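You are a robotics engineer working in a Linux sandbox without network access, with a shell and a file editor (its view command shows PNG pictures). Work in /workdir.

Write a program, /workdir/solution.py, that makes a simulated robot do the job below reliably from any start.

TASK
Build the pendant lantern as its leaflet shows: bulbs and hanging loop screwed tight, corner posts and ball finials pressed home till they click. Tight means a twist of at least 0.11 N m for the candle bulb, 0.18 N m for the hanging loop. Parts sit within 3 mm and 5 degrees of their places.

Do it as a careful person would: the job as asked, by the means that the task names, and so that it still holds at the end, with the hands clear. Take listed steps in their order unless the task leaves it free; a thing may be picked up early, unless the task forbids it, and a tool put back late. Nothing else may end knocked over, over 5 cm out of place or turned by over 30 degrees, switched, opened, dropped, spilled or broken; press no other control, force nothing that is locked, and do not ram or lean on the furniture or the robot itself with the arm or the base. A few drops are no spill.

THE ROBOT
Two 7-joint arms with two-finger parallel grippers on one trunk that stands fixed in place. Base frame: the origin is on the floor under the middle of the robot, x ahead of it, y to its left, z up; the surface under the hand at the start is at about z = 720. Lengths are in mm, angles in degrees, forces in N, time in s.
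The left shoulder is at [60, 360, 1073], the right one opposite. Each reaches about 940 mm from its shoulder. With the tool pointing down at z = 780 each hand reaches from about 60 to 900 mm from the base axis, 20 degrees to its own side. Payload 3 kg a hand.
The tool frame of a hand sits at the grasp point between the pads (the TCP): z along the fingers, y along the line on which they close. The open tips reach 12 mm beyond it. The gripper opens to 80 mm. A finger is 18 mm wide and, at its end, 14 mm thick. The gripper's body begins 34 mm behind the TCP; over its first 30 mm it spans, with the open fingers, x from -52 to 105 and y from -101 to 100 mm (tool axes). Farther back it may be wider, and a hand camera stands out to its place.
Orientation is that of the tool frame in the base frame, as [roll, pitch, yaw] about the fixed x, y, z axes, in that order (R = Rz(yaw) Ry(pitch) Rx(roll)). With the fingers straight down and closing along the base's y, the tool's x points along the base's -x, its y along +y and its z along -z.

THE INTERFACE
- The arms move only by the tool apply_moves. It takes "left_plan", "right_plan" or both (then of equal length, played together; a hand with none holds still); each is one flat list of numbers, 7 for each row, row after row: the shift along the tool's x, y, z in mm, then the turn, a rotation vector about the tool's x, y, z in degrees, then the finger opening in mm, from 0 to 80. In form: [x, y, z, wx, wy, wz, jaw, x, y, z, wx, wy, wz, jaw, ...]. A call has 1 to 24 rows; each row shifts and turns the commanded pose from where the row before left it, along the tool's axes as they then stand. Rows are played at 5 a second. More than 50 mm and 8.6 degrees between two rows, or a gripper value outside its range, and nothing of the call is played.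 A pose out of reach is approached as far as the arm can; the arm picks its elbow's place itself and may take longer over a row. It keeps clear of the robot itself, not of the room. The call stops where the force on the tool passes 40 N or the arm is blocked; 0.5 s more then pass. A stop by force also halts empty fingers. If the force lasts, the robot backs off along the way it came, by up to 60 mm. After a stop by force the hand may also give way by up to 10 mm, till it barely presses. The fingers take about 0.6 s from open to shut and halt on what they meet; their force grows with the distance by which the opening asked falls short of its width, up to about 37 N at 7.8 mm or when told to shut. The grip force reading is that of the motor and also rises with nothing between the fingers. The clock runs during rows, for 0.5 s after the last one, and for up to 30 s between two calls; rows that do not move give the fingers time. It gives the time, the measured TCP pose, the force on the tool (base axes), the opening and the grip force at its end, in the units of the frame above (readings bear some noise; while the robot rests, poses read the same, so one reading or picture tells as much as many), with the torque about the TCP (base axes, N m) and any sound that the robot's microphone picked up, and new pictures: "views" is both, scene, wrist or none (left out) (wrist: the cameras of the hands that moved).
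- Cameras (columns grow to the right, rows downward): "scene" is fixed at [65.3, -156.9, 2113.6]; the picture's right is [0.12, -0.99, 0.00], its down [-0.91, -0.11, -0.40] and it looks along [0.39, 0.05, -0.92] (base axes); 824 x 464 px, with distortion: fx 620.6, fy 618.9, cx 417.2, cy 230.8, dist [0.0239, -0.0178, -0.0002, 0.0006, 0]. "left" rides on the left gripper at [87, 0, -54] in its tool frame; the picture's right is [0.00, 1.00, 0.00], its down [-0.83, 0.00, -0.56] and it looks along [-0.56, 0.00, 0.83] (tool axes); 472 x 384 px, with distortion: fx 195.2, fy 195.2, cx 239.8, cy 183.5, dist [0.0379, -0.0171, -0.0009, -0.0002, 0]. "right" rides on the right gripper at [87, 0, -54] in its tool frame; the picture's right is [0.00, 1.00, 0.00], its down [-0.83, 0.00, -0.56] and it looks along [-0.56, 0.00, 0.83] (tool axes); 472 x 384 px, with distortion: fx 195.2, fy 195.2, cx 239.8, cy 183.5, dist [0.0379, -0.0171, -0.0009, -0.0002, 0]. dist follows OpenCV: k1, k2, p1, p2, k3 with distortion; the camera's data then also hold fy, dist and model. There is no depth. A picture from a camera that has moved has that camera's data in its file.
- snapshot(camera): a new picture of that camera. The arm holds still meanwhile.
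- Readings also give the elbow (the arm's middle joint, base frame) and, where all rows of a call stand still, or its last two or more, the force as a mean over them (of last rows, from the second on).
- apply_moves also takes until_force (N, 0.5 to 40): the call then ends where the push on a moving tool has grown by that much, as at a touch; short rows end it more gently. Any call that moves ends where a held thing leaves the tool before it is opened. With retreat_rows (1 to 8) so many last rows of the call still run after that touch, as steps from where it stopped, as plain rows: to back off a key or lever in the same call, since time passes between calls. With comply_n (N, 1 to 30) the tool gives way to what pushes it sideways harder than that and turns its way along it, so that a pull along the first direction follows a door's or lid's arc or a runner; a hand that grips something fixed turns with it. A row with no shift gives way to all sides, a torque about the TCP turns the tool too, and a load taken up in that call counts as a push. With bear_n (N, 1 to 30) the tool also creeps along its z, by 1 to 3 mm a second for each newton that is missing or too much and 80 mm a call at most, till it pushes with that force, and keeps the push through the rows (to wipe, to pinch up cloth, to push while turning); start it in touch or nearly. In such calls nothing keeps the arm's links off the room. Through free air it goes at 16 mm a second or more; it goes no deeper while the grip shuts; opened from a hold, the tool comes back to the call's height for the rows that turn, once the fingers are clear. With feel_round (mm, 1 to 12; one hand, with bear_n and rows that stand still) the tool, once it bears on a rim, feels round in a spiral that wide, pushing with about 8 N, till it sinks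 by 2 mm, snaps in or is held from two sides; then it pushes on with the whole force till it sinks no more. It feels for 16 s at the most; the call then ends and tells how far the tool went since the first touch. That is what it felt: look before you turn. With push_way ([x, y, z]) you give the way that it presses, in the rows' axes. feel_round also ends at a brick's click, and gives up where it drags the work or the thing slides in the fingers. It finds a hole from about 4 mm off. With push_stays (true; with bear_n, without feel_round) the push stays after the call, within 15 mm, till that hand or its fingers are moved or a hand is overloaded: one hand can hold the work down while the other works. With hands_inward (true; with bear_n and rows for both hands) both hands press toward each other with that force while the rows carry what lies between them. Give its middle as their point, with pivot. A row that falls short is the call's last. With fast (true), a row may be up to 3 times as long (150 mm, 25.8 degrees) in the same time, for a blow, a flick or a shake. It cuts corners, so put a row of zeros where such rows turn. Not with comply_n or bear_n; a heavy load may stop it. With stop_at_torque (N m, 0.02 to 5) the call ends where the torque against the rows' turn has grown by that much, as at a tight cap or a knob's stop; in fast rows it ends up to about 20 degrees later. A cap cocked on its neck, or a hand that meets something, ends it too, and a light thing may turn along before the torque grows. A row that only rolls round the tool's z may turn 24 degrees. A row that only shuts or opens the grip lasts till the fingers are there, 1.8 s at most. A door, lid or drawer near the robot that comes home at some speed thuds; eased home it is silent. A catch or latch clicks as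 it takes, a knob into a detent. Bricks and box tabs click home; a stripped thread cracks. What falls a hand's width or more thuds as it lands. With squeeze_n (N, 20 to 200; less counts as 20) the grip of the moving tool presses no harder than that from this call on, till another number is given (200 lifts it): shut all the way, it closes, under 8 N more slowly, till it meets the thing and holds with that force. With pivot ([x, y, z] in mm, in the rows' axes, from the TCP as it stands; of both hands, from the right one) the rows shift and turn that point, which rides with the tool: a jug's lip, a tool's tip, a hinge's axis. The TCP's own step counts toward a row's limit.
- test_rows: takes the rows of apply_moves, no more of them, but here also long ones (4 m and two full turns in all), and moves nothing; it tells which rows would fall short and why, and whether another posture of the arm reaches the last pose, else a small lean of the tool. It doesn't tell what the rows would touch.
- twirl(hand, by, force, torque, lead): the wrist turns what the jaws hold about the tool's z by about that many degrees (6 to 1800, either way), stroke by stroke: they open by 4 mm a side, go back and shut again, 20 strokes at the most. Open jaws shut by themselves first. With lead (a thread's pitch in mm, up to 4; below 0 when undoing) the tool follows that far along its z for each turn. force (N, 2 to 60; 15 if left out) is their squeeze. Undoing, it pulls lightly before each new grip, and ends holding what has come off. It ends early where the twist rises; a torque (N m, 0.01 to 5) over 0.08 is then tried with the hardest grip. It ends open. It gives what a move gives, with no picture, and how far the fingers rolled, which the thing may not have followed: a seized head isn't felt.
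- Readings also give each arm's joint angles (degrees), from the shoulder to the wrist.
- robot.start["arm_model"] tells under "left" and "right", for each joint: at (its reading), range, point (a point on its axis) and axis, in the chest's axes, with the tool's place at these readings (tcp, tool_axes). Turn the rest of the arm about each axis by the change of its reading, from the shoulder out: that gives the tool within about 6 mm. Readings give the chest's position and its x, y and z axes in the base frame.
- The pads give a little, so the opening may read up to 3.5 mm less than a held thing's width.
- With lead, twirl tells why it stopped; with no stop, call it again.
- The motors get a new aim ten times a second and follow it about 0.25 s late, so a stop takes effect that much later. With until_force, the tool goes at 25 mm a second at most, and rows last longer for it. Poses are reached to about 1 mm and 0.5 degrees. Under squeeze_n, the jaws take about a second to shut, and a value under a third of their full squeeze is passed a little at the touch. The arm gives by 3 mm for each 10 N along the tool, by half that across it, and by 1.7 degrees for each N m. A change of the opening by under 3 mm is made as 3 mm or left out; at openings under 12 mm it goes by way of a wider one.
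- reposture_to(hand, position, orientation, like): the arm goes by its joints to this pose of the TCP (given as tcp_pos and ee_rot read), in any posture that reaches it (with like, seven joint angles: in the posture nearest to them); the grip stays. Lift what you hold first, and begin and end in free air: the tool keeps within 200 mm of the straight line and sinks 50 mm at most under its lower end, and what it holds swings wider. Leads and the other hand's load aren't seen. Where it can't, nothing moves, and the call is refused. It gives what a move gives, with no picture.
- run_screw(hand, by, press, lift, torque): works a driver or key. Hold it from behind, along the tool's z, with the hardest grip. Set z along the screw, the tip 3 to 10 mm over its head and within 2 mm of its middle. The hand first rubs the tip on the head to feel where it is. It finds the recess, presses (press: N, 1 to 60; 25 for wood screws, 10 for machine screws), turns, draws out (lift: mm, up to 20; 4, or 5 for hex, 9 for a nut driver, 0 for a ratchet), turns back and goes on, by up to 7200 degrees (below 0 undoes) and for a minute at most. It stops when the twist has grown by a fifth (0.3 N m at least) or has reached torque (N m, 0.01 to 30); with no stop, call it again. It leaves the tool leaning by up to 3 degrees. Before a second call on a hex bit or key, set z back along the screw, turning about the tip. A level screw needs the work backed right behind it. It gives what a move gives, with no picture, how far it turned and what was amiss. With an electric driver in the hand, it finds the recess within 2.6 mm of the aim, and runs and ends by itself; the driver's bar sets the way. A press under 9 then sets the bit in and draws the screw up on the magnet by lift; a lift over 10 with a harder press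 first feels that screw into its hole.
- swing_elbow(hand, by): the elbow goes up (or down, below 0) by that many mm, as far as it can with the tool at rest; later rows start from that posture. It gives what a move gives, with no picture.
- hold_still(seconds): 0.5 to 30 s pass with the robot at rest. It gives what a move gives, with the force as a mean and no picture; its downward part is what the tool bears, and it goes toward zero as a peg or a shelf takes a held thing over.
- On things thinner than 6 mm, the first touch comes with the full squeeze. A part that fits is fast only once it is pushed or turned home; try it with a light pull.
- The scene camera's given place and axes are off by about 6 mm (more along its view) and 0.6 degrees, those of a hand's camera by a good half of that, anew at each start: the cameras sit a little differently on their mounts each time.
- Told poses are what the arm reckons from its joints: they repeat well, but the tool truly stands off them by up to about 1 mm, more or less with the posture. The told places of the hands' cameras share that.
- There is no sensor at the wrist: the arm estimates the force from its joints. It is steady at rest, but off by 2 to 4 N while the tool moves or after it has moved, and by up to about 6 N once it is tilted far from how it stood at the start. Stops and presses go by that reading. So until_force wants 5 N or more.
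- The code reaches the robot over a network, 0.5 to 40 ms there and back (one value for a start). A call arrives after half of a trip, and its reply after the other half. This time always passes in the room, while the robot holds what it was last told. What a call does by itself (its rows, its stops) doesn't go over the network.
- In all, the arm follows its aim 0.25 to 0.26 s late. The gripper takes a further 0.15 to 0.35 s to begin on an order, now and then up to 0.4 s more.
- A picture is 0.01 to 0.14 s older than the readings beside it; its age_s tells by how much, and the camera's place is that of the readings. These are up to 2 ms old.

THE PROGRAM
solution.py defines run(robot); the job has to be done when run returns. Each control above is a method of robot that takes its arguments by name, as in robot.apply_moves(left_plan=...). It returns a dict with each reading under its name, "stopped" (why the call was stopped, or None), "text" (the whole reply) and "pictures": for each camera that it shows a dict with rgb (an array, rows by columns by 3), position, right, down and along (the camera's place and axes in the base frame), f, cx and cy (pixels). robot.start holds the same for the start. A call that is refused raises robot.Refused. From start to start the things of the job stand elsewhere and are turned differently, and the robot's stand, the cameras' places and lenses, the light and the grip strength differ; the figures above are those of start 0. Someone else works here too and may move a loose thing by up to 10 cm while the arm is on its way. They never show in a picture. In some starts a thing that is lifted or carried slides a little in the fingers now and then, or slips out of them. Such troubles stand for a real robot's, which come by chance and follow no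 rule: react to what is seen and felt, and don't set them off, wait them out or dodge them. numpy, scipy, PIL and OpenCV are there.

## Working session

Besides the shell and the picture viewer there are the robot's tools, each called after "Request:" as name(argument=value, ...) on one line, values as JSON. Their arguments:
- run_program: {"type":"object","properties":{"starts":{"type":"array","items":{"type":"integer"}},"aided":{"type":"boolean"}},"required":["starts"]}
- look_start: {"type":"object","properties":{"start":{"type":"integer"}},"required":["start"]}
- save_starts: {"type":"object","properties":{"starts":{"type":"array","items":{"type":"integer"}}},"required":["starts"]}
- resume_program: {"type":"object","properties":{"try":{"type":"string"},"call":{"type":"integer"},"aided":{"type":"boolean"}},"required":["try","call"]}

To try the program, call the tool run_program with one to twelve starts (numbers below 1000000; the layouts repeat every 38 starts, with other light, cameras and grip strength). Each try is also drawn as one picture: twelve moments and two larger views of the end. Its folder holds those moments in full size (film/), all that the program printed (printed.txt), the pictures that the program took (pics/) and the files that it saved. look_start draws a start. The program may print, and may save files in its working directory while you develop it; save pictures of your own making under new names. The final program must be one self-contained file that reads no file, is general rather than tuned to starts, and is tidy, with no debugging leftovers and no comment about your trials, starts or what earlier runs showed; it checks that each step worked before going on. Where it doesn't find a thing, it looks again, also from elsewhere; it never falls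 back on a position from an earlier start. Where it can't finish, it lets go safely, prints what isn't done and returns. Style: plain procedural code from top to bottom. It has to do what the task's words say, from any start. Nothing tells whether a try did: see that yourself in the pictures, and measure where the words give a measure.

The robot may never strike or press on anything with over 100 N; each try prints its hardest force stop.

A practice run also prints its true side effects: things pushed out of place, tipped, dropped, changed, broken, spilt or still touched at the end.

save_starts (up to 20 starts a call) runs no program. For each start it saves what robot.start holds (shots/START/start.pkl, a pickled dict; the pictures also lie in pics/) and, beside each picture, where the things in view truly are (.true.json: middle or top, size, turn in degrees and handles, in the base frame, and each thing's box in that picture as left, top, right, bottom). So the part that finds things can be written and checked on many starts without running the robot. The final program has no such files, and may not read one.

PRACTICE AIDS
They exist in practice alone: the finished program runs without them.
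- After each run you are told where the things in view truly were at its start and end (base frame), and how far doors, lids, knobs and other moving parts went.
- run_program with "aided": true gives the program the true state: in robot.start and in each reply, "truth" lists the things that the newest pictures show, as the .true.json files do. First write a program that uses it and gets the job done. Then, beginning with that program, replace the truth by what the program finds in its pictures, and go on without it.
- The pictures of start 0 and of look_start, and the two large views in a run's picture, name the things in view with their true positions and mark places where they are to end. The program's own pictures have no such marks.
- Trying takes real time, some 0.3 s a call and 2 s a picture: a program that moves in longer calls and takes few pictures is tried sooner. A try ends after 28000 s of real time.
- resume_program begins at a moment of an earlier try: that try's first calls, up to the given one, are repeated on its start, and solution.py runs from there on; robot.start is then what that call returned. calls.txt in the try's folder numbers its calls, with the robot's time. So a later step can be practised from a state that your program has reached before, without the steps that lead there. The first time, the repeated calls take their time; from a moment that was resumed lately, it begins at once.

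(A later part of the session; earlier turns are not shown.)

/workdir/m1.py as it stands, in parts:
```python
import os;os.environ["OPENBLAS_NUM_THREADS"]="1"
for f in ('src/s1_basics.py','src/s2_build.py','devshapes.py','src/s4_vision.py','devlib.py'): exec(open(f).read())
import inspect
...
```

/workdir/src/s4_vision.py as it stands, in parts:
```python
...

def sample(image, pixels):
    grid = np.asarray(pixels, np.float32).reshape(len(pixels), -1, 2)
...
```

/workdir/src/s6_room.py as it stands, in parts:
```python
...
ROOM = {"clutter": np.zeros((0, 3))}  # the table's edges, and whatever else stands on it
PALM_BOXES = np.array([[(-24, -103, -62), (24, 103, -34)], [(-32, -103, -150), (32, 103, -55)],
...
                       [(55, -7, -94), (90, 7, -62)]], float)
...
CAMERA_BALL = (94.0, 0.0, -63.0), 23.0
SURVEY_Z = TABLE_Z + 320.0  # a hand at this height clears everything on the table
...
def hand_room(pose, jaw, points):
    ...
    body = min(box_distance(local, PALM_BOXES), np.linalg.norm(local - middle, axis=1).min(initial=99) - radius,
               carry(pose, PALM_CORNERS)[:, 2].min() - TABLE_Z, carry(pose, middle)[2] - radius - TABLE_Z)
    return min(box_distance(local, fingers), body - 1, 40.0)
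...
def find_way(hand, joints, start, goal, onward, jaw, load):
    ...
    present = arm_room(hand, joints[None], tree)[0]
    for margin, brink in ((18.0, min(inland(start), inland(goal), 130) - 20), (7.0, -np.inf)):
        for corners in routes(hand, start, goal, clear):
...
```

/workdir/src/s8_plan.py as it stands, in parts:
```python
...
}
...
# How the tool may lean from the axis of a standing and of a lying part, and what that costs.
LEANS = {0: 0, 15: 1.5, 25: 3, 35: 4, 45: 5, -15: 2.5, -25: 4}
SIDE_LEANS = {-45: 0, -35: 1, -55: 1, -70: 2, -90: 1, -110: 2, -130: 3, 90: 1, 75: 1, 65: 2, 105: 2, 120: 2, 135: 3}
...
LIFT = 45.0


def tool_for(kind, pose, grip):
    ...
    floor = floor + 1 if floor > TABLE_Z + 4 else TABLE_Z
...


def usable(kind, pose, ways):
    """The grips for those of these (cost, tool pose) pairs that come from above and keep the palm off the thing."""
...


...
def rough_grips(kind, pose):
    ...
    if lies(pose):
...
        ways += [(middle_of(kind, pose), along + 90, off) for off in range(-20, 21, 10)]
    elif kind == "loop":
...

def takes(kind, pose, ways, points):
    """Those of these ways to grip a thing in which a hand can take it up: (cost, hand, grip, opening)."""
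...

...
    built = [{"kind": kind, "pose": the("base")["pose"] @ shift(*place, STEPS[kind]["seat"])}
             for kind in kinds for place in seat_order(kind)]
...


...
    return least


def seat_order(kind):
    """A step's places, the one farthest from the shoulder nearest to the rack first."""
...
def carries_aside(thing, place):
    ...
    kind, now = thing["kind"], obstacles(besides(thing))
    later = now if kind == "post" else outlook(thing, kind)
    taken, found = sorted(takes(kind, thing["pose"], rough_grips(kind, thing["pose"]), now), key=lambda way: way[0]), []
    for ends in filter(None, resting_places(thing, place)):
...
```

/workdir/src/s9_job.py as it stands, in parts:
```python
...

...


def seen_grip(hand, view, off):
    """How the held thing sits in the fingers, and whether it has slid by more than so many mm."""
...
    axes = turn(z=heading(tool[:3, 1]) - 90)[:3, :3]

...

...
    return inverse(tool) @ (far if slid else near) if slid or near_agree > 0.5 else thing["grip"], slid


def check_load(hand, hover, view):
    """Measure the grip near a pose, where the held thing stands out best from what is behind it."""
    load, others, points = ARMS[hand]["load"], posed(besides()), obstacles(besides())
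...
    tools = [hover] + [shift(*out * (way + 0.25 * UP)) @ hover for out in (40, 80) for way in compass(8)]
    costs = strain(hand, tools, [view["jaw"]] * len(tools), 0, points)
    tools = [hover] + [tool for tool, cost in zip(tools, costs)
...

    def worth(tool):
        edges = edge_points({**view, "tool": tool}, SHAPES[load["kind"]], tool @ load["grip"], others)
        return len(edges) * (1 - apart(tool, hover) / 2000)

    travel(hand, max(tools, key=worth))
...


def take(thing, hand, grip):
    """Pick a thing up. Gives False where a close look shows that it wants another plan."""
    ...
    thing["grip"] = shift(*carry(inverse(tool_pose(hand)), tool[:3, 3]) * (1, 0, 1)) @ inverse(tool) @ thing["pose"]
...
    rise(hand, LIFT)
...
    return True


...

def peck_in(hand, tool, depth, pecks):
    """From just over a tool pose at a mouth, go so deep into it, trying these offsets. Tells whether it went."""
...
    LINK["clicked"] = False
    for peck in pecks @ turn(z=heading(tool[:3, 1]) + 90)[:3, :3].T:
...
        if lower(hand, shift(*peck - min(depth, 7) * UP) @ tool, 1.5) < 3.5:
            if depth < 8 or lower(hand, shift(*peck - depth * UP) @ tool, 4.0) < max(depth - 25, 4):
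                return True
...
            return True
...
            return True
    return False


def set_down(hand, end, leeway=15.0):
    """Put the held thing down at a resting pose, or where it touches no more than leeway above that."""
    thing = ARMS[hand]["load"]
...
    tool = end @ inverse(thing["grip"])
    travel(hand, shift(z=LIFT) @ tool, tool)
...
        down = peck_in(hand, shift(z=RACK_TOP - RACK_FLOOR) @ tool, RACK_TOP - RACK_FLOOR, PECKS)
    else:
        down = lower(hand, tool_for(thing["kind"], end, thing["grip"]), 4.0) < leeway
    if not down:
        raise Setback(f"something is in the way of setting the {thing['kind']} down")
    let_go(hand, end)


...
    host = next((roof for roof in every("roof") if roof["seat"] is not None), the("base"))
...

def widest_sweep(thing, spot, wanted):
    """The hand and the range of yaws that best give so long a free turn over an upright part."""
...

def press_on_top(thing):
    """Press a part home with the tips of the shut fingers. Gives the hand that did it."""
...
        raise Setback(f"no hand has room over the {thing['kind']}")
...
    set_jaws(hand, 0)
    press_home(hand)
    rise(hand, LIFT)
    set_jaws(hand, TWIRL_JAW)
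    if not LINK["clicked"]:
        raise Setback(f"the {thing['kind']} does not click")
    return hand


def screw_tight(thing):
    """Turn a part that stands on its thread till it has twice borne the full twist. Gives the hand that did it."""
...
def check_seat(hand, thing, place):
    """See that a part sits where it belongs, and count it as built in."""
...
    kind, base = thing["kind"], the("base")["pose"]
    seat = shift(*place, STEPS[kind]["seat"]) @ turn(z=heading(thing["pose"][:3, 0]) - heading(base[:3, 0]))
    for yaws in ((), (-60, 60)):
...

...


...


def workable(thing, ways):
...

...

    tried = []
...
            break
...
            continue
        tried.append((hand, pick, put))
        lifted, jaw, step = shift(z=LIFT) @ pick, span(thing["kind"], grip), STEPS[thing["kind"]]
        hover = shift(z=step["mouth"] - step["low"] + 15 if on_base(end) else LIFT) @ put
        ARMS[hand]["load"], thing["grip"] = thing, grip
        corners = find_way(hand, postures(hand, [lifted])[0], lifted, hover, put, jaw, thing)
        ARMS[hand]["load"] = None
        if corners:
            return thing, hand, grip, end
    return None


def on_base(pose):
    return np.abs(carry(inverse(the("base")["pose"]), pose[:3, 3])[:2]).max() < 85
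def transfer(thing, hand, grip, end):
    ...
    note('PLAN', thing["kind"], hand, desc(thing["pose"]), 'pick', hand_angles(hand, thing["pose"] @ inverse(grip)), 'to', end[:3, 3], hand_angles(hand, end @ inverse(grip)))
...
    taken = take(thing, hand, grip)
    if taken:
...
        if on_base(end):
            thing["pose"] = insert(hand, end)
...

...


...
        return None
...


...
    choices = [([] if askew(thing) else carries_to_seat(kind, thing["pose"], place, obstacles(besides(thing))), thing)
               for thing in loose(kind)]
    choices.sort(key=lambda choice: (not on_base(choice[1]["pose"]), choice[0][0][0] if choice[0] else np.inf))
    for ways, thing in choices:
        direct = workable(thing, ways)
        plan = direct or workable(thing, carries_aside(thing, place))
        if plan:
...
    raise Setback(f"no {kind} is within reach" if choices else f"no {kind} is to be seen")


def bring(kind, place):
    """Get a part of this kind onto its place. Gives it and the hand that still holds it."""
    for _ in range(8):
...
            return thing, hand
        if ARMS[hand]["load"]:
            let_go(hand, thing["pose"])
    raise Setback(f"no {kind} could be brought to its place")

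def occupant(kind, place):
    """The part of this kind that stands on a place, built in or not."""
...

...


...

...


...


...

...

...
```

View /workdir/v/a.png

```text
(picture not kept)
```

```bash
cd /workdir; diff -rq src src_030; sed -i 's/def mont(files,out,cols=2,scale=2/def mont(files,out,cols=2,scale=1/' mont.py; cat > e1.py <<'E'
from ed import *
sub('src/s6_room.py',
 ('''PALM_BOXES = np.array([[(-24, -103, -62), (24, 103, -34)], [(-32, -103, -150), (32, 103, -55)],
                       [(25, -7, -112), (62, 7, -78)], [(55, -7, -94), (90, 7, -62)]], float)
''','''PALM_BOXES = np.array([[(-24, -103, -62), (24, 103, -34)], [(-32, -103, -150), (32, 103, -55)],
                       [(-52, -19, -85), (-20, 19, -43)], [(25, -7, -112), (62, 7, -78)],
                       [(55, -7, -94), (90, 7, -62)]], float)
PALM_CORNERS = np.array([corner for low_high in PALM_BOXES for corner in itertools.product(*low_high.T)])
'''),
 ('''    palm_corners = [corner for low_high in PALM_BOXES[:2] for corner in itertools.product(*low_high.T)]\n''',''),
 ('carry(pose, palm_corners)','carry(pose, PALM_CORNERS)'),
 ('min(inland(start), inland(goal), 90) - 30','min(inland(start), inland(goal), 130) - 20'))
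between('src/s4_vision.py','def on_level','def sample','')
sub('src/s8_plan.py',
 ('''    lowest = carry(tool, [(x, 0, z) for x in (-9, 9) for z in (-7, 12)])[:, 2].min()
''','''    wide = span(kind, grip) / 2 + 22 if abs(tool[2, 1]) > 0.05 else 0
    lowest = carry(tool, list(itertools.product((-9, 9), (-wide, wide), (-7, 12))))[:, 2].min()
    way = UP - tool[2, 1] * tool[:3, 1]
'''),
 ('''    return shift(z=max(floor + 1.6 - lowest, 0)) @ tool
''','''    return shift(*way / way[2] * max(floor + 1.6 - lowest, 0)) @ tool
'''),
 ('''    tools = [(cost, tool_for(kind, pose, inverse(tool) @ pose)) for cost, tool in ways if tool[2, 2] < -0.4]
    return [(cost, inverse(tool) @ pose) for cost, tool in tools if hand_room(tool, 80, carry(pose, SKINS[kind])) > 1]
''','''    tools = [(cost, tool, tool_for(kind, pose, inverse(tool) @ pose)) for cost, tool in ways if tool[2, 2] < -0.4]
    return [(cost, inverse(raised) @ pose) for cost, tool, raised in tools
            if apart(tool, raised) * -tool[2, 2] < 9.5 and hand_room(raised, 80, carry(pose, SKINS[kind])) > 1]
'''),
 ('''        along = heading(pose[:3, 2])
        ways += [(carry(pose, height * UP), along, off) for height in STEPS[kind]["lying"] for off in range(-30, 31, 10)]
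''','''        along, heights = heading(pose[:3, 2]), STEPS[kind]["lying"] + {"post": [45, 15], "sleeve": [15]}.get(kind, [])
        ways += [(carry(pose, height * UP), along, off) for height in heights for off in range(-30, 31, 10)]
'''))
between('src/s8_plan.py','def outlook','def seat_order','''def outlook(thing, step):
    """The obstacles that there will be round a thing after a step of the leaflet, or at its own turn."""
    kinds = ORDER[:ORDER.index(step) + 1]
    built = [{"kind": kind, "pose": the("base")["pose"] @ shift(*place, STEPS[kind]["seat"])}
             for kind in kinds for place in seat_order(kind)]
    built = built[:-1] if step == thing["kind"] else built
    return obstacles(built + [other for other in besides(thing) if other["kind"] not in kinds])


def effort(thing, points):
    """How hard it is to take a thing up among these obstacles; infinite where no hand can."""
    kind, pose, least = thing["kind"], thing["pose"], np.inf
    for ways in (grips, rough_grips):
        if least > HARD:
            least = min([least] + [way[0] for way in takes(kind, pose, ways(kind, pose), points)])
    return least


''')
sub('src/s8_plan.py',('outlook(thing)\n','outlook(thing, kind)\n'),
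 ('''# How the tool may lean''','''ORDER = list(STEPS)
# How the tool may lean'''),('LIFT = 45.0\n','HARD = 25.0  # a cost at which a hand has hardly any room\nLIFT = 45.0\n'))

J='src/s9_job.py'
between(J,'def seen_grip','def take','''def seen_grip(hand, view, off):
    """How the held thing sits in the fingers, and whether it has slid by more than so many mm."""
    thing, tool, others = ARMS[hand]["load"], view["tool"], posed(besides())
    axes = turn(z=heading(tool[:3, 1]) - 90)[:3, :3]

    def fitted(drop, aside, down):
        return fit(SHAPES[thing["kind"]], shift(z=-drop) @ tool @ thing["grip"], [view],
                   [aside, 0.2, down, 0.3, 1.5 * down, 0.3 * down], others, 2 + 2.5 * down, axes)

    near, near_agree = fitted(0, off, off)
    drops = (0, 8, 16, 24, 32) if loosened(hand) else (0,)
    far, far_agree = likeliest(thing["kind"], [fitted(drop, 1.5, 4) for drop in drops], [view], others)
    slid = far_agree > (0.5 if loosened(hand) else max(near_agree + 0.1, 0.5)) and apart(near, far) > 2
    return inverse(tool) @ (far if slid else near) if slid or near_agree > 0.5 else thing["grip"], slid


def check_load(hand, hover, view):
    """Measure the grip near a pose, where the held thing stands out best from what is behind it."""
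    load, others, points = ARMS[hand]["load"], posed(besides()), obstacles(besides())
    hover = shift(z=30 * loosened(hand)) @ hover
    tools = [hover] + [shift(*out * (way + 0.25 * UP)) @ hover for out in (40, 80) for way in compass(8)]
    costs = strain(hand, tools, [view["jaw"]] * len(tools), 0, points)
    tools = [hover] + [tool for tool, cost in zip(tools, costs)
                       if cost < 8 and load_room(load, tool, points) > 10 and within_table(tool[:3, 3]) > 100]

    def worth(tool):
        edges = edge_points({**view, "tool": tool}, SHAPES[load["kind"]], tool @ load["grip"], others)
        return len(edges) * (1 - apart(tool, hover) / 2000)

    travel(hand, max(tools, key=worth))
    load.update(grip=seen_grip(hand, look(hand), 0.8)[0], width=reading(hand, "grip_width"))


''')
sub(J,('''def seen_grip(hand''','''def loosened(hand):
    """Whether the opening tells that the held thing has slid since its grip was last measured."""
    return bool(abs(reading(hand, "grip_width") - ARMS[hand]["load"]["width"]) > 0.5)


def seen_grip(hand'''),
('''    ARMS[hand]["load"] = thing
    return True
''','''    ARMS[hand]["load"], thing["width"] = thing, reading(hand, "grip_width")
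    rise(hand, LIFT)
    if loosened(hand):
        raise Setback(f"the {thing['kind']} slid in the fingers")
    return True
'''))
between(J,'def peck_in','def widest_sweep','''def peck_in(hand, tool, depth, pecks):
    """From just over a tool pose at a mouth, go so deep into it, trying these offsets. Tells whether it went."""
    arm, weight = ARMS[hand], -reading(hand, "force")[2]
    LINK["clicked"] = False
    for peck in pecks @ turn(z=heading(tool[:3, 1]) + 90)[:3, :3].T:
        if lower(hand, shift(*peck + 3 * UP) @ tool, 3.0, 10.0) > 4:
            return LINK["clicked"]
        if lower(hand, shift(*peck - min(depth, 7) * UP) @ tool, 1.5) < 3.5:
            if depth < 8 or lower(hand, shift(*peck - depth * UP) @ tool, 4.0) < max(depth - 25, 4):
                return True
        if LINK["clicked"]:
            return True
        deepest = arm["aim"]
        rise(hand, tool[2, 3] + 5 - deepest[2, 3])
        if -reading(hand, "force")[2] > weight + 9:  # the part holds fast, and what took it comes up with it
            move(hand, deepest, 3.0)
            return True
    return False


def set_down(hand, end, leeway=15.0):
    """Put the held thing down at a resting pose, or where it touches no more than leeway above that."""
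    thing = ARMS[hand]["load"]
    if loosened(hand):
        check_load(hand, ARMS[hand]["aim"], look(hand))
    tool = end @ inverse(thing["grip"])
    travel(hand, shift(z=LIFT) @ tool, tool)
    if thing["kind"] == "post" and not lies(end) and end[2, 3] > TABLE_Z + 4:
        down = peck_in(hand, shift(z=RACK_TOP - RACK_FLOOR) @ tool, RACK_TOP - RACK_FLOOR, PECKS)
    else:
        down = lower(hand, tool_for(thing["kind"], end, thing["grip"]), 4.0) < leeway
    if not down:
        raise Setback(f"something is in the way of setting the {thing['kind']} down")
    let_go(hand, end)


def sight_lantern(view):
    """The shift and turn that take the lantern from where it is thought to be to where this picture shows it."""
    host = next((roof for roof in every("roof") if roof["seat"] is not None), the("base"))
    form, load = SHAPES[host["kind"]], ARMS[view["hand"]]["load"]
    others = posed(besides(host)) + ([(SHAPES[load["kind"]], view["tool"] @ load["grip"])] if load else [])
    pose, agree = fit(form, host["pose"], [view], [2, 2, 0.7, 0.2, 0.2, 1], others)
    note('   SIGHT', host["kind"], len(edge_points(view, form, host["pose"], others)), '%.2f' % agree)
    if agree < 0.3 and len(edge_points(view, form, host["pose"], others)) > 80:
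        raise Setback("the lantern is no longer where it was")
    return pose @ inverse(host["pose"]) if agree > 0.4 else np.eye(4)


def insert(hand, end):
    """Bring the held part over its place and lower it there. Gives its pose."""
    thing, view = ARMS[hand]["load"], look(hand)
    kind, depth = thing["kind"], STEPS[thing["kind"]]["mouth"] - STEPS[thing["kind"]]["low"]
    for attempt, pecks in enumerate((PECKS[:7], PECKS[:7], PECKS)):
        check_load(hand, shift(z=depth + 15) @ end @ inverse(thing["grip"]), view)
        tool = end @ inverse(thing["grip"])
        travel(hand, shift(z=depth + 15) @ tool, tool)
        for gap in (7, 4):
            view = look(hand)
            mouth = sight_lantern(view) @ shift(z=depth) @ end
            mouth = shift(*mouth[:3, 3]) @ turn(z=heading(mouth[:3, 0]))
            tool = mouth @ inverse(thing["grip"])
            lower(hand, shift(z=gap) @ tool, 3.0)
        doubtful = attempt == 0 and (loosened(hand) or seen_grip(hand, view, 0.3)[1])
        if not doubtful and peck_in(hand, tool, depth, pecks):
            return shift(z=-depth) @ mouth
        rise(hand, max(tool[2, 3] + 15 - ARMS[hand]["aim"][2, 3], 10))
    raise Setback(f"the {kind} does not go onto its place")


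''')
between(J,'def press_on_top','def screw_tight','''def press_on_top(thing):
    """Press a part home with the tips of the shut fingers. Gives the hand that did it."""
    top, found = carry(thing["pose"], SHAPES[thing["kind"]]["corners"][:, 2].max() * UP), []
    for hand, lean in itertools.product(HANDS, (0, 12, -12, 24, -24)):
        tools = [hand_pose(top, easy_yaw(hand, top) + yaw, lean) @ shift(5 * np.sign(lean), 0, -12) for yaw in range(-150, 151, 15)]
        costs = strain(hand, tools, [TWIRL_JAW] * len(tools), LIFT, obstacles(besides(thing)))
        detours = [(apart(ARMS[hand]["aim"], tool) + np.linalg.norm(turn_between(ARMS[hand]["aim"], tool))) / 800 for tool in tools]
        found += [(cost + detour + abs(lean) / 3, hand, tool) for cost, detour, tool in zip(costs, detours, tools)]
    cost, hand, tool = min(found, key=lambda way: way[0])
    if cost == np.inf:
        raise Setback(f"no hand has room over the {thing['kind']}")
    travel(hand, shift(z=14) @ tool, tool)
    set_jaws(hand, 0)
    press_home(hand)
    rise(hand, LIFT)
    set_jaws(hand, TWIRL_JAW)
    if not LINK["clicked"]:
        raise Setback(f"the {thing['kind']} does not click")
    return hand


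''')
sub(J,('''    kind, base, views = thing["kind"], the("base")["pose"], [look(hand)]
''','''    views = [look(hand)]
    move_base(sight_lantern(views[0]) @ the("base")["pose"])
    kind, base = thing["kind"], the("base")["pose"]
'''))
between(J,'FAILED = []','def on_base','''FAILED = []  # the hands and tool poses at which a carry of the present step has ended in a setback


def alike(a, b):
    return apart(a, b) < 15 and np.linalg.norm(turn_between(a, b)) < 18


def workable(thing, ways):
    """The easiest of these ways that the arm can follow through, those that have failed before last."""
    def ends(way):
        return thing["pose"] @ inverse(way[2]), way[3] @ inverse(way[2])

    def failures(way):
        return sum(way[1] == hand and alike(tool, pose) for hand, pose in FAILED for tool in ends(way))

    tried = []
    for way in sorted(ways, key=failures):
        (_, hand, grip, end), (pick, put) = way, ends(way)
        if failures(way) > 1 or len(tried) == 8:
            break
        if any(hand == was and alike(pick, a) and alike(put, b) for was, a, b in tried):
            continue
        tried.append((hand, pick, put))
        lifted, jaw, step = shift(z=LIFT) @ pick, span(thing["kind"], grip), STEPS[thing["kind"]]
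        hover = shift(z=step["mouth"] - step["low"] + 15 if on_base(end) else LIFT) @ put
        ARMS[hand]["load"], thing["grip"] = thing, grip
        corners = find_way(hand, postures(hand, [lifted])[0], lifted, hover, put, jaw, thing)
        ARMS[hand]["load"] = None
        if corners:
            return thing, hand, grip, end
    return None


''')
sub(J,('''    FAILED.append((hand, thing["pose"] @ inverse(grip), end @ inverse(grip)))
''','''    FAILED.append((hand, thing["pose"] @ inverse(grip)))
'''),('''        rise(hand, LIFT)
        if on_base(end):''','''        FAILED[-1] = hand, end @ inverse(grip)
        if on_base(end):'''))
between(J,'def bring','def occupant','''def way_aside(thing):
    return workable(thing, carries_aside(thing, seat_order(thing["kind"])[-1]))


def way_to_room(thing):
    """A plan to move a part aside that keeps the hands from this one, or None."""
    middle = middle_of(thing["kind"], thing["pose"])
    near = [(np.linalg.norm(middle_of(kind, other["pose"]) - middle), other) for kind in ORDER for other in loose(kind)
            if other is not thing and (kind != "post" or lies(other["pose"]))]
    near = [other for distance, other in sorted(near, key=lambda pair: pair[0]) if distance < 200]
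    if effort(thing, obstacles(besides(thing, *near))) > effort(thing, obstacles(besides(thing))) - 2:
        return None
    near.sort(key=lambda other: effort(thing, obstacles(besides(thing, other))))
    return next(filter(None, map(way_aside, near)), None)


def next_carry(kind, place):
    """The plan that brings a part of this kind nearer to its place, and whether it ends there."""
    choices = [([] if askew(thing) else carries_to_seat(kind, thing["pose"], place, obstacles(besides(thing))), thing)
               for thing in loose(kind)]
    choices.sort(key=lambda choice: (not on_base(choice[1]["pose"]), choice[0][0][0] if choice[0] else np.inf))
    for ways, thing in choices:
        direct = workable(thing, ways)
        plan = direct or workable(thing, carries_aside(thing, place))
        if plan:
            return plan, plan is direct
    for plan in filter(None, (way_to_room(thing) for _, thing in choices)):
        return plan, False
    FAILED.clear()
    raise Setback(f"no {kind} is within reach" if choices else f"no {kind} is to be seen")


def bring(kind, place):
    """Get a part of this kind onto its place. Gives it and the hand that still holds it."""
    for _ in range(8):
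        (thing, hand, grip, end), direct = next_carry(kind, place)
        if transfer(thing, hand, grip, end) and direct:
            return thing, hand
        if ARMS[hand]["load"]:
            let_go(hand, thing["pose"])
    raise Setback(f"no {kind} could be brought to its place")


''')
between(J,'def clear_ahead','def to_do','''def clear_ahead(step):
    """Before a step, move parts aside that the hands could hardly get at from then on."""
    for kind in ORDER[ORDER.index(step) + 1:]:
        stages = ORDER[ORDER.index(step):ORDER.index(kind) + 1]
        for thing in loose(kind):
            for _ in range(4):
                if any(effort(thing, outlook(thing, stage)) < HARD for stage in reversed(stages)):
                    break
                plan = way_aside(thing) or way_to_room(thing)
                if plan is None or transfer(*plan) and plan[0] is thing:
                    break


''')
between(J,'def free_hand','def look_over','''def put_back(hand):
    """Put the held thing back where it came from, or else on a free spot of the table."""
    thing, aim = ARMS[hand]["load"], ARMS[hand]["aim"]
    home = thing["pose"]
    away = (aim @ thing["grip"] - home)[:3, 3]
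    if np.linalg.norm(away[:2]) < 8 and lower(hand, shift(z=-away[2]) @ aim, 3.0) < LIFT - 7:
        let_go(hand, home)
        return
    lower(hand, shift(z=30) @ aim, 5.0, 15.0)
    try:
        set_down(hand, home, LIFT)
    except Setback:
        if not holds(hand):
            raise
        lowest = carry(home, SHAPES[thing["kind"]]["corners"])[:, 2].min()
        lower(hand, shift(z=30) @ ARMS[hand]["aim"], 5.0, 15.0)
        set_down(hand, shift(*free_spots(thing)[0] - (*middle_of(thing["kind"], home)[:2], lowest)) @ home, LIFT)


def free_hand(hand):
    """After a setback, put back what the hand still holds and lift it clear."""
    arm = ARMS[hand]
    if arm["load"] and holds(hand):
        put_back(hand)
    else:
        arm["load"] = None
        set_jaws(hand, arm["jaw"] or reading(hand, "grip_width") + 10)
        if arm["aim"][2, 3] < SURVEY_Z:
            rise(hand, 20)


''')
between(J,'def build(','def put_down_here','''def build(unsure=True):
    """Work through the leaflet. After a setback, look the table over and try again."""
    setbacks, cleared = 0, None
    while setbacks < 7 and (unsure or to_do()):
        try:
            if unsure:
                look_over()
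                checkpoint('surveyed')
                unsure, cleared = False, None
            kind, place = to_do()[0]
            if cleared != kind and setbacks < 3:
                clear_ahead(kind)
                cleared = kind
            checkpoint(kind)
            build_in(kind, place)
            setbacks = 0
            FAILED.clear()
        except Setback as setback:
            print(f"Setback: {setback}.")
            note('SETBACK', setback, [f.name for f in traceback.extract_tb(setback.__traceback__)])
            setbacks, unsure = setbacks + 1, True


''')
E
python3 e1.py && ./mk.sh - && python3 lint.py | grep -v "unused local"; cat tplan.py
```

```text
undefined restore STATE
unused {'skin', 'core', 'time'}
exec(open('m2.py').read())
import sys
def lam(g): return round(hand_angles('left',inverse(g))[1])
for n in map(int,sys.argv[1:]):
    connect(Fake(n));w=pickle.load(open(f'v/world{n}.pkl','rb'));THINGS[:]=w['THINGS'];ROOM.update(w['ROOM']);ROOM['edges']=ConvexHull(ROOM['table']).equations;t0=time.time()
    out=['start %d base %s'%(n,the('base')['pose'][:2,3].round())]
    for t in THINGS:
        if t['kind'] in STEPS and not takes(t['kind'],t['pose'],rough_grips(t['kind'],t['pose']),outlook(t)):
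            a=carries_aside(t,seat_order(t['kind'])[-1]);out.append('EARLY %s %s %s'%(t['kind'],t['pose'][:2,3].round(),'%.0f'%a[0][0] if a else 'NONE'))
            if a: t['pose']=a[0][3]
    for k in STEPS:
        for pl in seat_order(k):
            loose=[t for t in every(k) if t['seat'] is None]
            ws=[(w[0],t,w) for t in loose for w in carries_to_seat(k,t['pose'],pl,obstacles(besides(t)))[:1]]
            if ws: c,t,w=min(ws,key=lambda x:x[0]);out.append('%s %s%d:%.0f'%(k[:2],w[1][0],lam(w[2]),c))
            else:
                for t in loose:
                    a=carries_aside(t,pl)
                    if a: break
                out.append('ASIDE %s %s %s'%(k,t['pose'][:2,3].round(),'%s%d:%.0f'%(a[0][1][0],lam(a[0][2]),a[0][0]) if a else 'NONE'))
            t['seat']=shift(*pl,STEPS[k]['seat']);t['pose']=the('base')['pose']@t['seat']
    print(' | '.join(out),'t%.0f'%(time.time()-t0),flush=True)
```

```bash
cd /workdir; ./seg.sh 30 10 590 990 190 | grep "^PLAN\|^SETB\|PECKS\|IDENT\|SEAT\|sight_mouth\|seen_grip\|look_again\|heard" | cut -c1-170; echo; ./seg.sh 30 18 455 900 190 | grep "^PLAN\|^SETB\|PECKS\|IDENT\|SEAT\|heard" | cut -c1-170
```

```text
SETBACK the post slipped out of the fingers ['build', 'build_in', 'bring', 'transfer', 'insert', 'check_load', 'travel', 'make_way', 'go_if_clear', 'play']
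PLAN post left [639. 372.7 728.] tilt 0.3 dir 113 yaw -5.9 pick [-5.9 -0.2 -0.3] to [746.6 72.5 730.] [0.1 0. 0.]
 fit post look_again moved [-0.5 0.2 0.] [0.1 -0.1 1.7] agree 0.92 ERR [0.2 -0.6 0.2] tilt 0.3/0.0
 fit post seen_grip moved [0.3 0.1 0.] [0. 0.1 -0.] agree 0.87 ERR [-0. 0.1 0.2] tilt 0.2/1.0
 fit post seen_grip moved [0.7 0.1 0.3] [0. 0.4 -0.2] agree 0.87 ERR [0.3 0.1 0.5] tilt 0.5/1.0
 fit base sight_mouth moved [-0.4 0.8 -0.1] [-0. -0. -0.2] agree 0.94 ERR [-0.7 1.2 0.9] tilt 0.0/0.0
 fit base sight_mouth moved [0.4 0.7 -0.1] [-0. 0. -0.3] agree 0.95 ERR [0.1 1. 0.9] tilt 0.0/0.0
 fit post seen_grip moved [0. -0. -0.] [-0. 0.1 -0.] agree 0.94 ERR [-0.5 -0.4 -0.3] tilt 0.1/1.0
 fit post seen_grip moved [0.3 -0.1 -0.1] [-0. 0.5 -0.] agree 0.93 ERR [-0.1 -0.4 -0.4] tilt 0.5/1.0
 PECKS post 1 True
#660 t1350 l 23 uf28.0} [748.4 72.2 894.4] [-0.1 -0.3 0.1] F [-1.6 1.1 0.5] w 11.9 31.0 15 FORCE {'heard': 'snap'}
 SEAT post [0.3 -0.2 0.5] 0.86
PLAN post left [749.5 374.5 728.] tilt 0.2 dir 20 yaw 1.8 pick [1.8 0.2 -0.1] to [600.7 -73.7 730.] [0.1 -0. 0.]
 fit post look_again moved [-0.2 -0. -0.] [-0. 0.1 -1.3] agree 0.89 
 fit post seen_grip moved [0.4 0.1 0.1] [0.1 -0.7 -0.] agree 0.96 
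 fit post seen_grip moved [0.6 0.1 0.4] [0.1 -0.6 -0.3] agree 0.96 
 fit base sight_mouth moved [0.1 -0. -0.2] [0.1 -0. -0.1] agree 0.87 ERR [-0.2 -0.6 0.8] tilt 0.1/0.0
 fit base sight_mouth moved [0.3 0. -0.6] [0. -0.1 -0.1] agree 0.85 ERR [-0. -0.6 0.4] tilt 0.1/0.0
 fit post seen_grip moved [0. 0. -0.] [-0. 0. -0.] agree 1.00 
 fit post seen_grip moved [0.2 0. -0.] [0. 1. -0.1] agree 1.00 
 PECKS post 1 True
#689 t1390 l 23 uf28.0} [601.1 -74.6 893.8] [0.5 0.5 -0.3] F [1.7 1.4 1.] w 11.9 31.4 12 FORCE {'heard': 'snap'}
 SEAT post [-0.1 -0.6 -0.3] 0.97
PLAN post left [722.2 294.7 726.1] tilt 90.1 dir -91 yaw -0.8 pick [-60.8 -15. 0.] to [582.2 372.8 728.] [-89.4 -105.1 -30.]
 fit post look_again moved [0.2 -0.2 -0.] [0.1 0.1 -0.] agree 0.78 
 fit post look_again moved [0.1 0.3 -0.] [-0.1 -0.1 -0.] agree 0.75 
SETBACK the fingers did not close on the post ['build', 'build_in', 'bring', 'transfer', 'take', 'close_on']
PLAN post left [636.9 276.8 725.8] tilt 90.0 dir -61 yaw 29.3 pick [-60.7 -0. -0.1] to [599.8 71.7 730.] [-89.7 -90. -0.]
 fit post look_again moved [-0.5 0. -0.] [-0.1 0.2 0.] agree 0.96 
 fit post look_again moved [0.1 -0.1 -0.] [0. -0. -0.] agree 0.94 
 fit post seen_grip moved [0. -0.2 -0.] [0.2 -0. -0.] agree 0.91 
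 fit post seen_grip moved [0. -0.6 -0.] [0.4 -0. -0.1] agree 0.89 
 fit base sight_mouth moved [0. 0. 0.] [0. 0. 0.] agree 0.00 ERR [-0.8 0.1 1.] tilt 0.0/0.0
SETBACK the lantern is no longer where it was ['build', 'build_in', 'bring', 'transfer', 'insert', 'sight_mouth']
PLAN post left [637.3 275.9 725.6] tilt 90.0 dir -60 yaw 29.6 pick [-60.4 -0. -0.1] to [599.9 71.7 730.] [-89.6 -90. -0.]
 fit post look_again moved [-0.1 -0.6 -0.] [-0. 0. -0.] agree 0.95 
 fit post look_again moved [-0.6 1.1 -0.] [-0. -0. 0.] agree 0.92 
 fit post seen_grip moved [-0. -0.4 0.] [-0.1 0. 0.] agree 0.93 
 fit post seen_grip moved [-0. -0.7 0.] [0. 0. 0.1] agree 0.93 
 fit base sight_mouth moved [0. 0. 0.] [0. 0. 0.] agree 0.00 ERR [-0.6 0.1 1.] tilt 0.0/0.0
SETBACK the lantern is no longer where it was ['build', 'build_in', 'bring', 'transfer', 'insert', 'sight_mouth']
PLAN post left [637.8 275. 725.6] tilt 90.1 dir -61 yaw 29.5 pick [-60.5 -19.9 -0.1] to [600. 71.7 730.] [-89.6 -110. -0.]
 fit post look_again moved [-0.3 0.5 0.] [0. -0.2 0.] agree 0.92 
 fit post look_again moved [-0.2 0.2 0.] [-0. 0.1 -0.] agree 0.81 
 fit post seen_grip moved [-0.2 -0. 0.1] [-0. 0.2 0.] agree 0.98 
 fit post seen_grip moved [-0.2 -0.1 2.3] [0.1 0.2 0.6] agree 0.98 
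 fit base sight_mouth moved [0. 0. 0.] [0. 0. 0.] agree 0.00 ERR [-0.5 0.1 1.] tilt 0.0/0.0
SETBACK the lantern is no longer where it was ['build', 'build_in', 'bring', 'transfer', 'insert', 'sight_mouth']
PLAN post left [638.2 275.4 725.6] tilt 90.1 dir -61 yaw 29.2 pick [-60.8 0.1 -0.1] to [638. 373. 728.] [-89.3 -90. -0.]
 fit post look_again moved [-0.2 -0.3 -0.] [-0.1 0.1 0.] agree 0.97 
 fit post look_again moved [-0. 0.1 -0.] [0.1 0. 0.] agree 0.95 
 PECKS post 1 True
PLAN post left [638. 373. 728.] tilt 0.0 dir -16 yaw 0.7 pick [0.7 0. 0.] to [599.9 71.6 730.] [0.3 -0. 0.]
 fit post look_again moved [-0.7 1.1 -0.] [-0.1 0.1 -0.5] agree 0.92 
 fit post seen_grip moved [0.3 -0.2 0.1] [-0.2 -0.2 0.] agree 0.96 
 fit post seen_grip moved [0.5 -0.1 0.8] [-0.2 -0. 0.2] agree 0.96 
 fit base sight_mouth moved [0.2 0.6 -0.2] [-0. 0. 0.1] agree 0.82 ERR [-0.5 0.6 0.8] tilt 0.0/0.0
 fit base sight_mouth moved [0.5 0.3 -0.3] [0. 0. 0.1] agree 0.84 ERR [-0.2 0.3 0.7] tilt 0.0/0.0
 fit post seen_grip moved [0. -0. 0.] [-0. 0. 0.] agree 1.00 
 fit post seen_grip moved [0.1 -0. -0.] [0. 1.1 -0.] agree 1.00 
 PECKS post 1 True
#970 t1876 l 23 uf28.0} [601.3 70.8 894.8] [0.3 -0.2 0.1] F [0.1 1.3 1.2] w 11.9 31.2 12 FORCE {'heard': 'snap'}
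 SEAT post [0.1 0.1 -0.2] 0.93
PLAN roof left [525.1 191.6 720.] tilt 0.0 dir -95 yaw -55.6 pick [-10.6 0. 0.] to [673.3 -1. 903.5] [-44.7 -0. -0.]
 fit roof look_again moved [0. -0.1 0.] [-0. 0. 0.] agree 0.90 ERR [0.1 -0.6 -0.5] tilt 0.0/0.0
 fit roof seen_grip moved [0. -0. -0.1] [-0.1 0. 0.2] agree 0.90 ERR [-0.1 -0.4 -1.2] tilt 0.0/0.0
 fit roof seen_grip moved [0. -0. -0.1] [-0.1 0. 0.2] agree 0.90 ERR [-0.1 -0.4 -1.2] tilt 0.0/0.0
 fit base sight_mouth moved [-0.3 0.6 -0.1] [-0. 0. 0.1] agree 1.00 ERR [-1. 0.6 0.9] tilt 0.0/0.0

SETBACK the post slipped out of the fingers ['build', 'build_in', 'bring', 'transfer', 'insert', 'check_load', 'travel', 'make_way', 'go_if_clear', 'play']
#461 t1051 r 4 jaw [381.2 -560.8 1080.4] [-30. 0.4 0.2] F [0.4 -0.6 0.] w 28.9 0.0 {'heard': 'thud, thud'}
PLAN post left [713.9 209.8 728.] tilt 0.1 dir 54 yaw 173.0 pick [-7. 0.1 -0.1] to [570.4 -240.7 730.] [16.5 -0. 0.]
 PECKS post 7 False
SETBACK 6 (left hand): the force on the tool passed its limit at 42 N (the readings are from after the stop); the commanded pose is now the measured one ['build', 'build_
 PECKS post 22 False
SETBACK something is in the way of setting the post down ['build', 'look_over', 'free_hand', 'set_down']
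 PECKS post 25 False
SETBACK something is in the way of setting the post down ['build', 'look_over', 'free_hand', 'set_down']
 PECKS post 6 True
PLAN post left [736.3 173.3 728.] tilt 0.2 dir 45 yaw 3.0 pick [-87. -0.1 -0.1] to [570.1 -240.5 730.] [-73.5 -0. 0.]
 PECKS post 9 False
#838 t1562 l 4 uf7.0} [568.3 -239.2 909.7] [-73.4 0.8 -1.] F [0.2 -3.2 -1.9] w 10.9 38.0 3 FORCE {'heard': 'snap', 'stops so far': '1, the hardest at 42 N'}
 PECKS post 9 False
SETBACK the lantern is no longer where it was ['build', 'build_in', 'bring', 'transfer', 'insert', 'sight_mouth']
#869 t1602 l 24 [640.7 116.5 964.1] [-83.4 0.8 -0.] F [-0.4 0.2 1.7] w 0.0 29.4 21 (left hand): the held thing left the tool; the commanded pose is now the measured one {
SETBACK the post slipped out of the fingers ['build', 'look_over', 'free_hand', 'set_down', 'travel', 'make_way', 'go_if_clear', 'play']
```

```bash
cd /workdir; ./seg.sh 30 18 447 461 190 | grep -v "^ fit"; cat > x1.py <<'E'
from m2 import *
R=recs(30,18)
v=scene(R[at(R,458)]);print([(t['kind'],t['pose'][:3,3].round()) for t in THINGS if t['kind'] in('base','rack','roof','post')])
import glob;print(sorted(int(f.split('_')[-1][:-4]) for f in glob.glob('runs/030_start18/state*')))
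mont([shown(R[at(R,n)],[]) for n in (479,482,488,491,494,497)],'/workdir/v/a.png',3)
E
python3 x1.py; grep IDENT runs/030_start18/trace.txt | cut -c1-200
```

```text
#447 look 83
 SEAT post [-1.2 -0.2 -0.2] 1.00
CHECKPOINT 447 post
PLAN post left [658.6 216.8 728.] tilt 0.2 dir 85 yaw 171.1 pick [-8.9 -0. -0.2] to [571.8 -239.6 730.] [16.3 -0. -0.]
#448 t1032 r 24 [380.9 -560.7 1080.7] [-30.1 0.4 0.2] F [0.5 -1.8 1.] w 28.9 0.1 
#450 t1036 l 15 [658.9 217. 938.4] [-8.8 0. -0.4] F [-1.9 -0.4 1.2] w 28.5 0.2 
#452 look 84
#453 t1038 l 4 jaw [658.8 217.2 938.6] [-8.8 0. -0.4] F [-1.8 -0.3 1.1] w 28.5 0.1 
#455 t1041 l 8 uf10.0} [658.5 216.6 894.2] [-7.9 0.3 -0.1] F [-0.3 -0.4 1.6] w 28.5 0.0 
#456 t1043 l 4 jaw [658.4 217.1 894.] [-7.9 0.3 -0.1] F [1.1 -0.5 1.2] w 12.0 38.2 
#457 t1045 l 6 [658.4 217.3 939.4] [-7.9 0.3 0.] F [0.2 -0.9 -0.6] w 12.0 38.4 
#459 look 85
 held post true-belief in tool [-0.4 -0.1 -0.5] tilt 0.3/0.0
#460 t1050 l 24 [516.1 31.7 940.5] [4.2 -0.2 0.2] F [-1.2 -1.3 0.2] w 0.0 25.7 14 (left hand): the held thing left the tool; the commanded pose is now the measured one 
SETBACK the post slipped out of the fingers ['build', 'build_in', 'bring', 'transfer', 'insert', 'check_load', 'travel', 'make_way', 'go_if_clear', 'play']
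#461 t1051 r 4 jaw [381.2 -560.8 1080.4] [-30. 0.4 0.2] F [0.4 -0.6 0.] w 28.9 0.0 {'heard': 'thud, thud'}
[('base', array([ 621., -149.,  720.])), ('roof', array([705.,  65., 720.])), ('rack', array([686., 213., 720.])), ('post', array([659., 217., 728.])), ('post', array([ 712., -199.,  728.])), ('post', array([769., 202., 728.])), ('post', array([714., 210., 728.]))]
[70, 83, 111, 138, 165, 192, 219, 246, 271, 303, 329, 360, 387, 418, 447, 503, 771]
```

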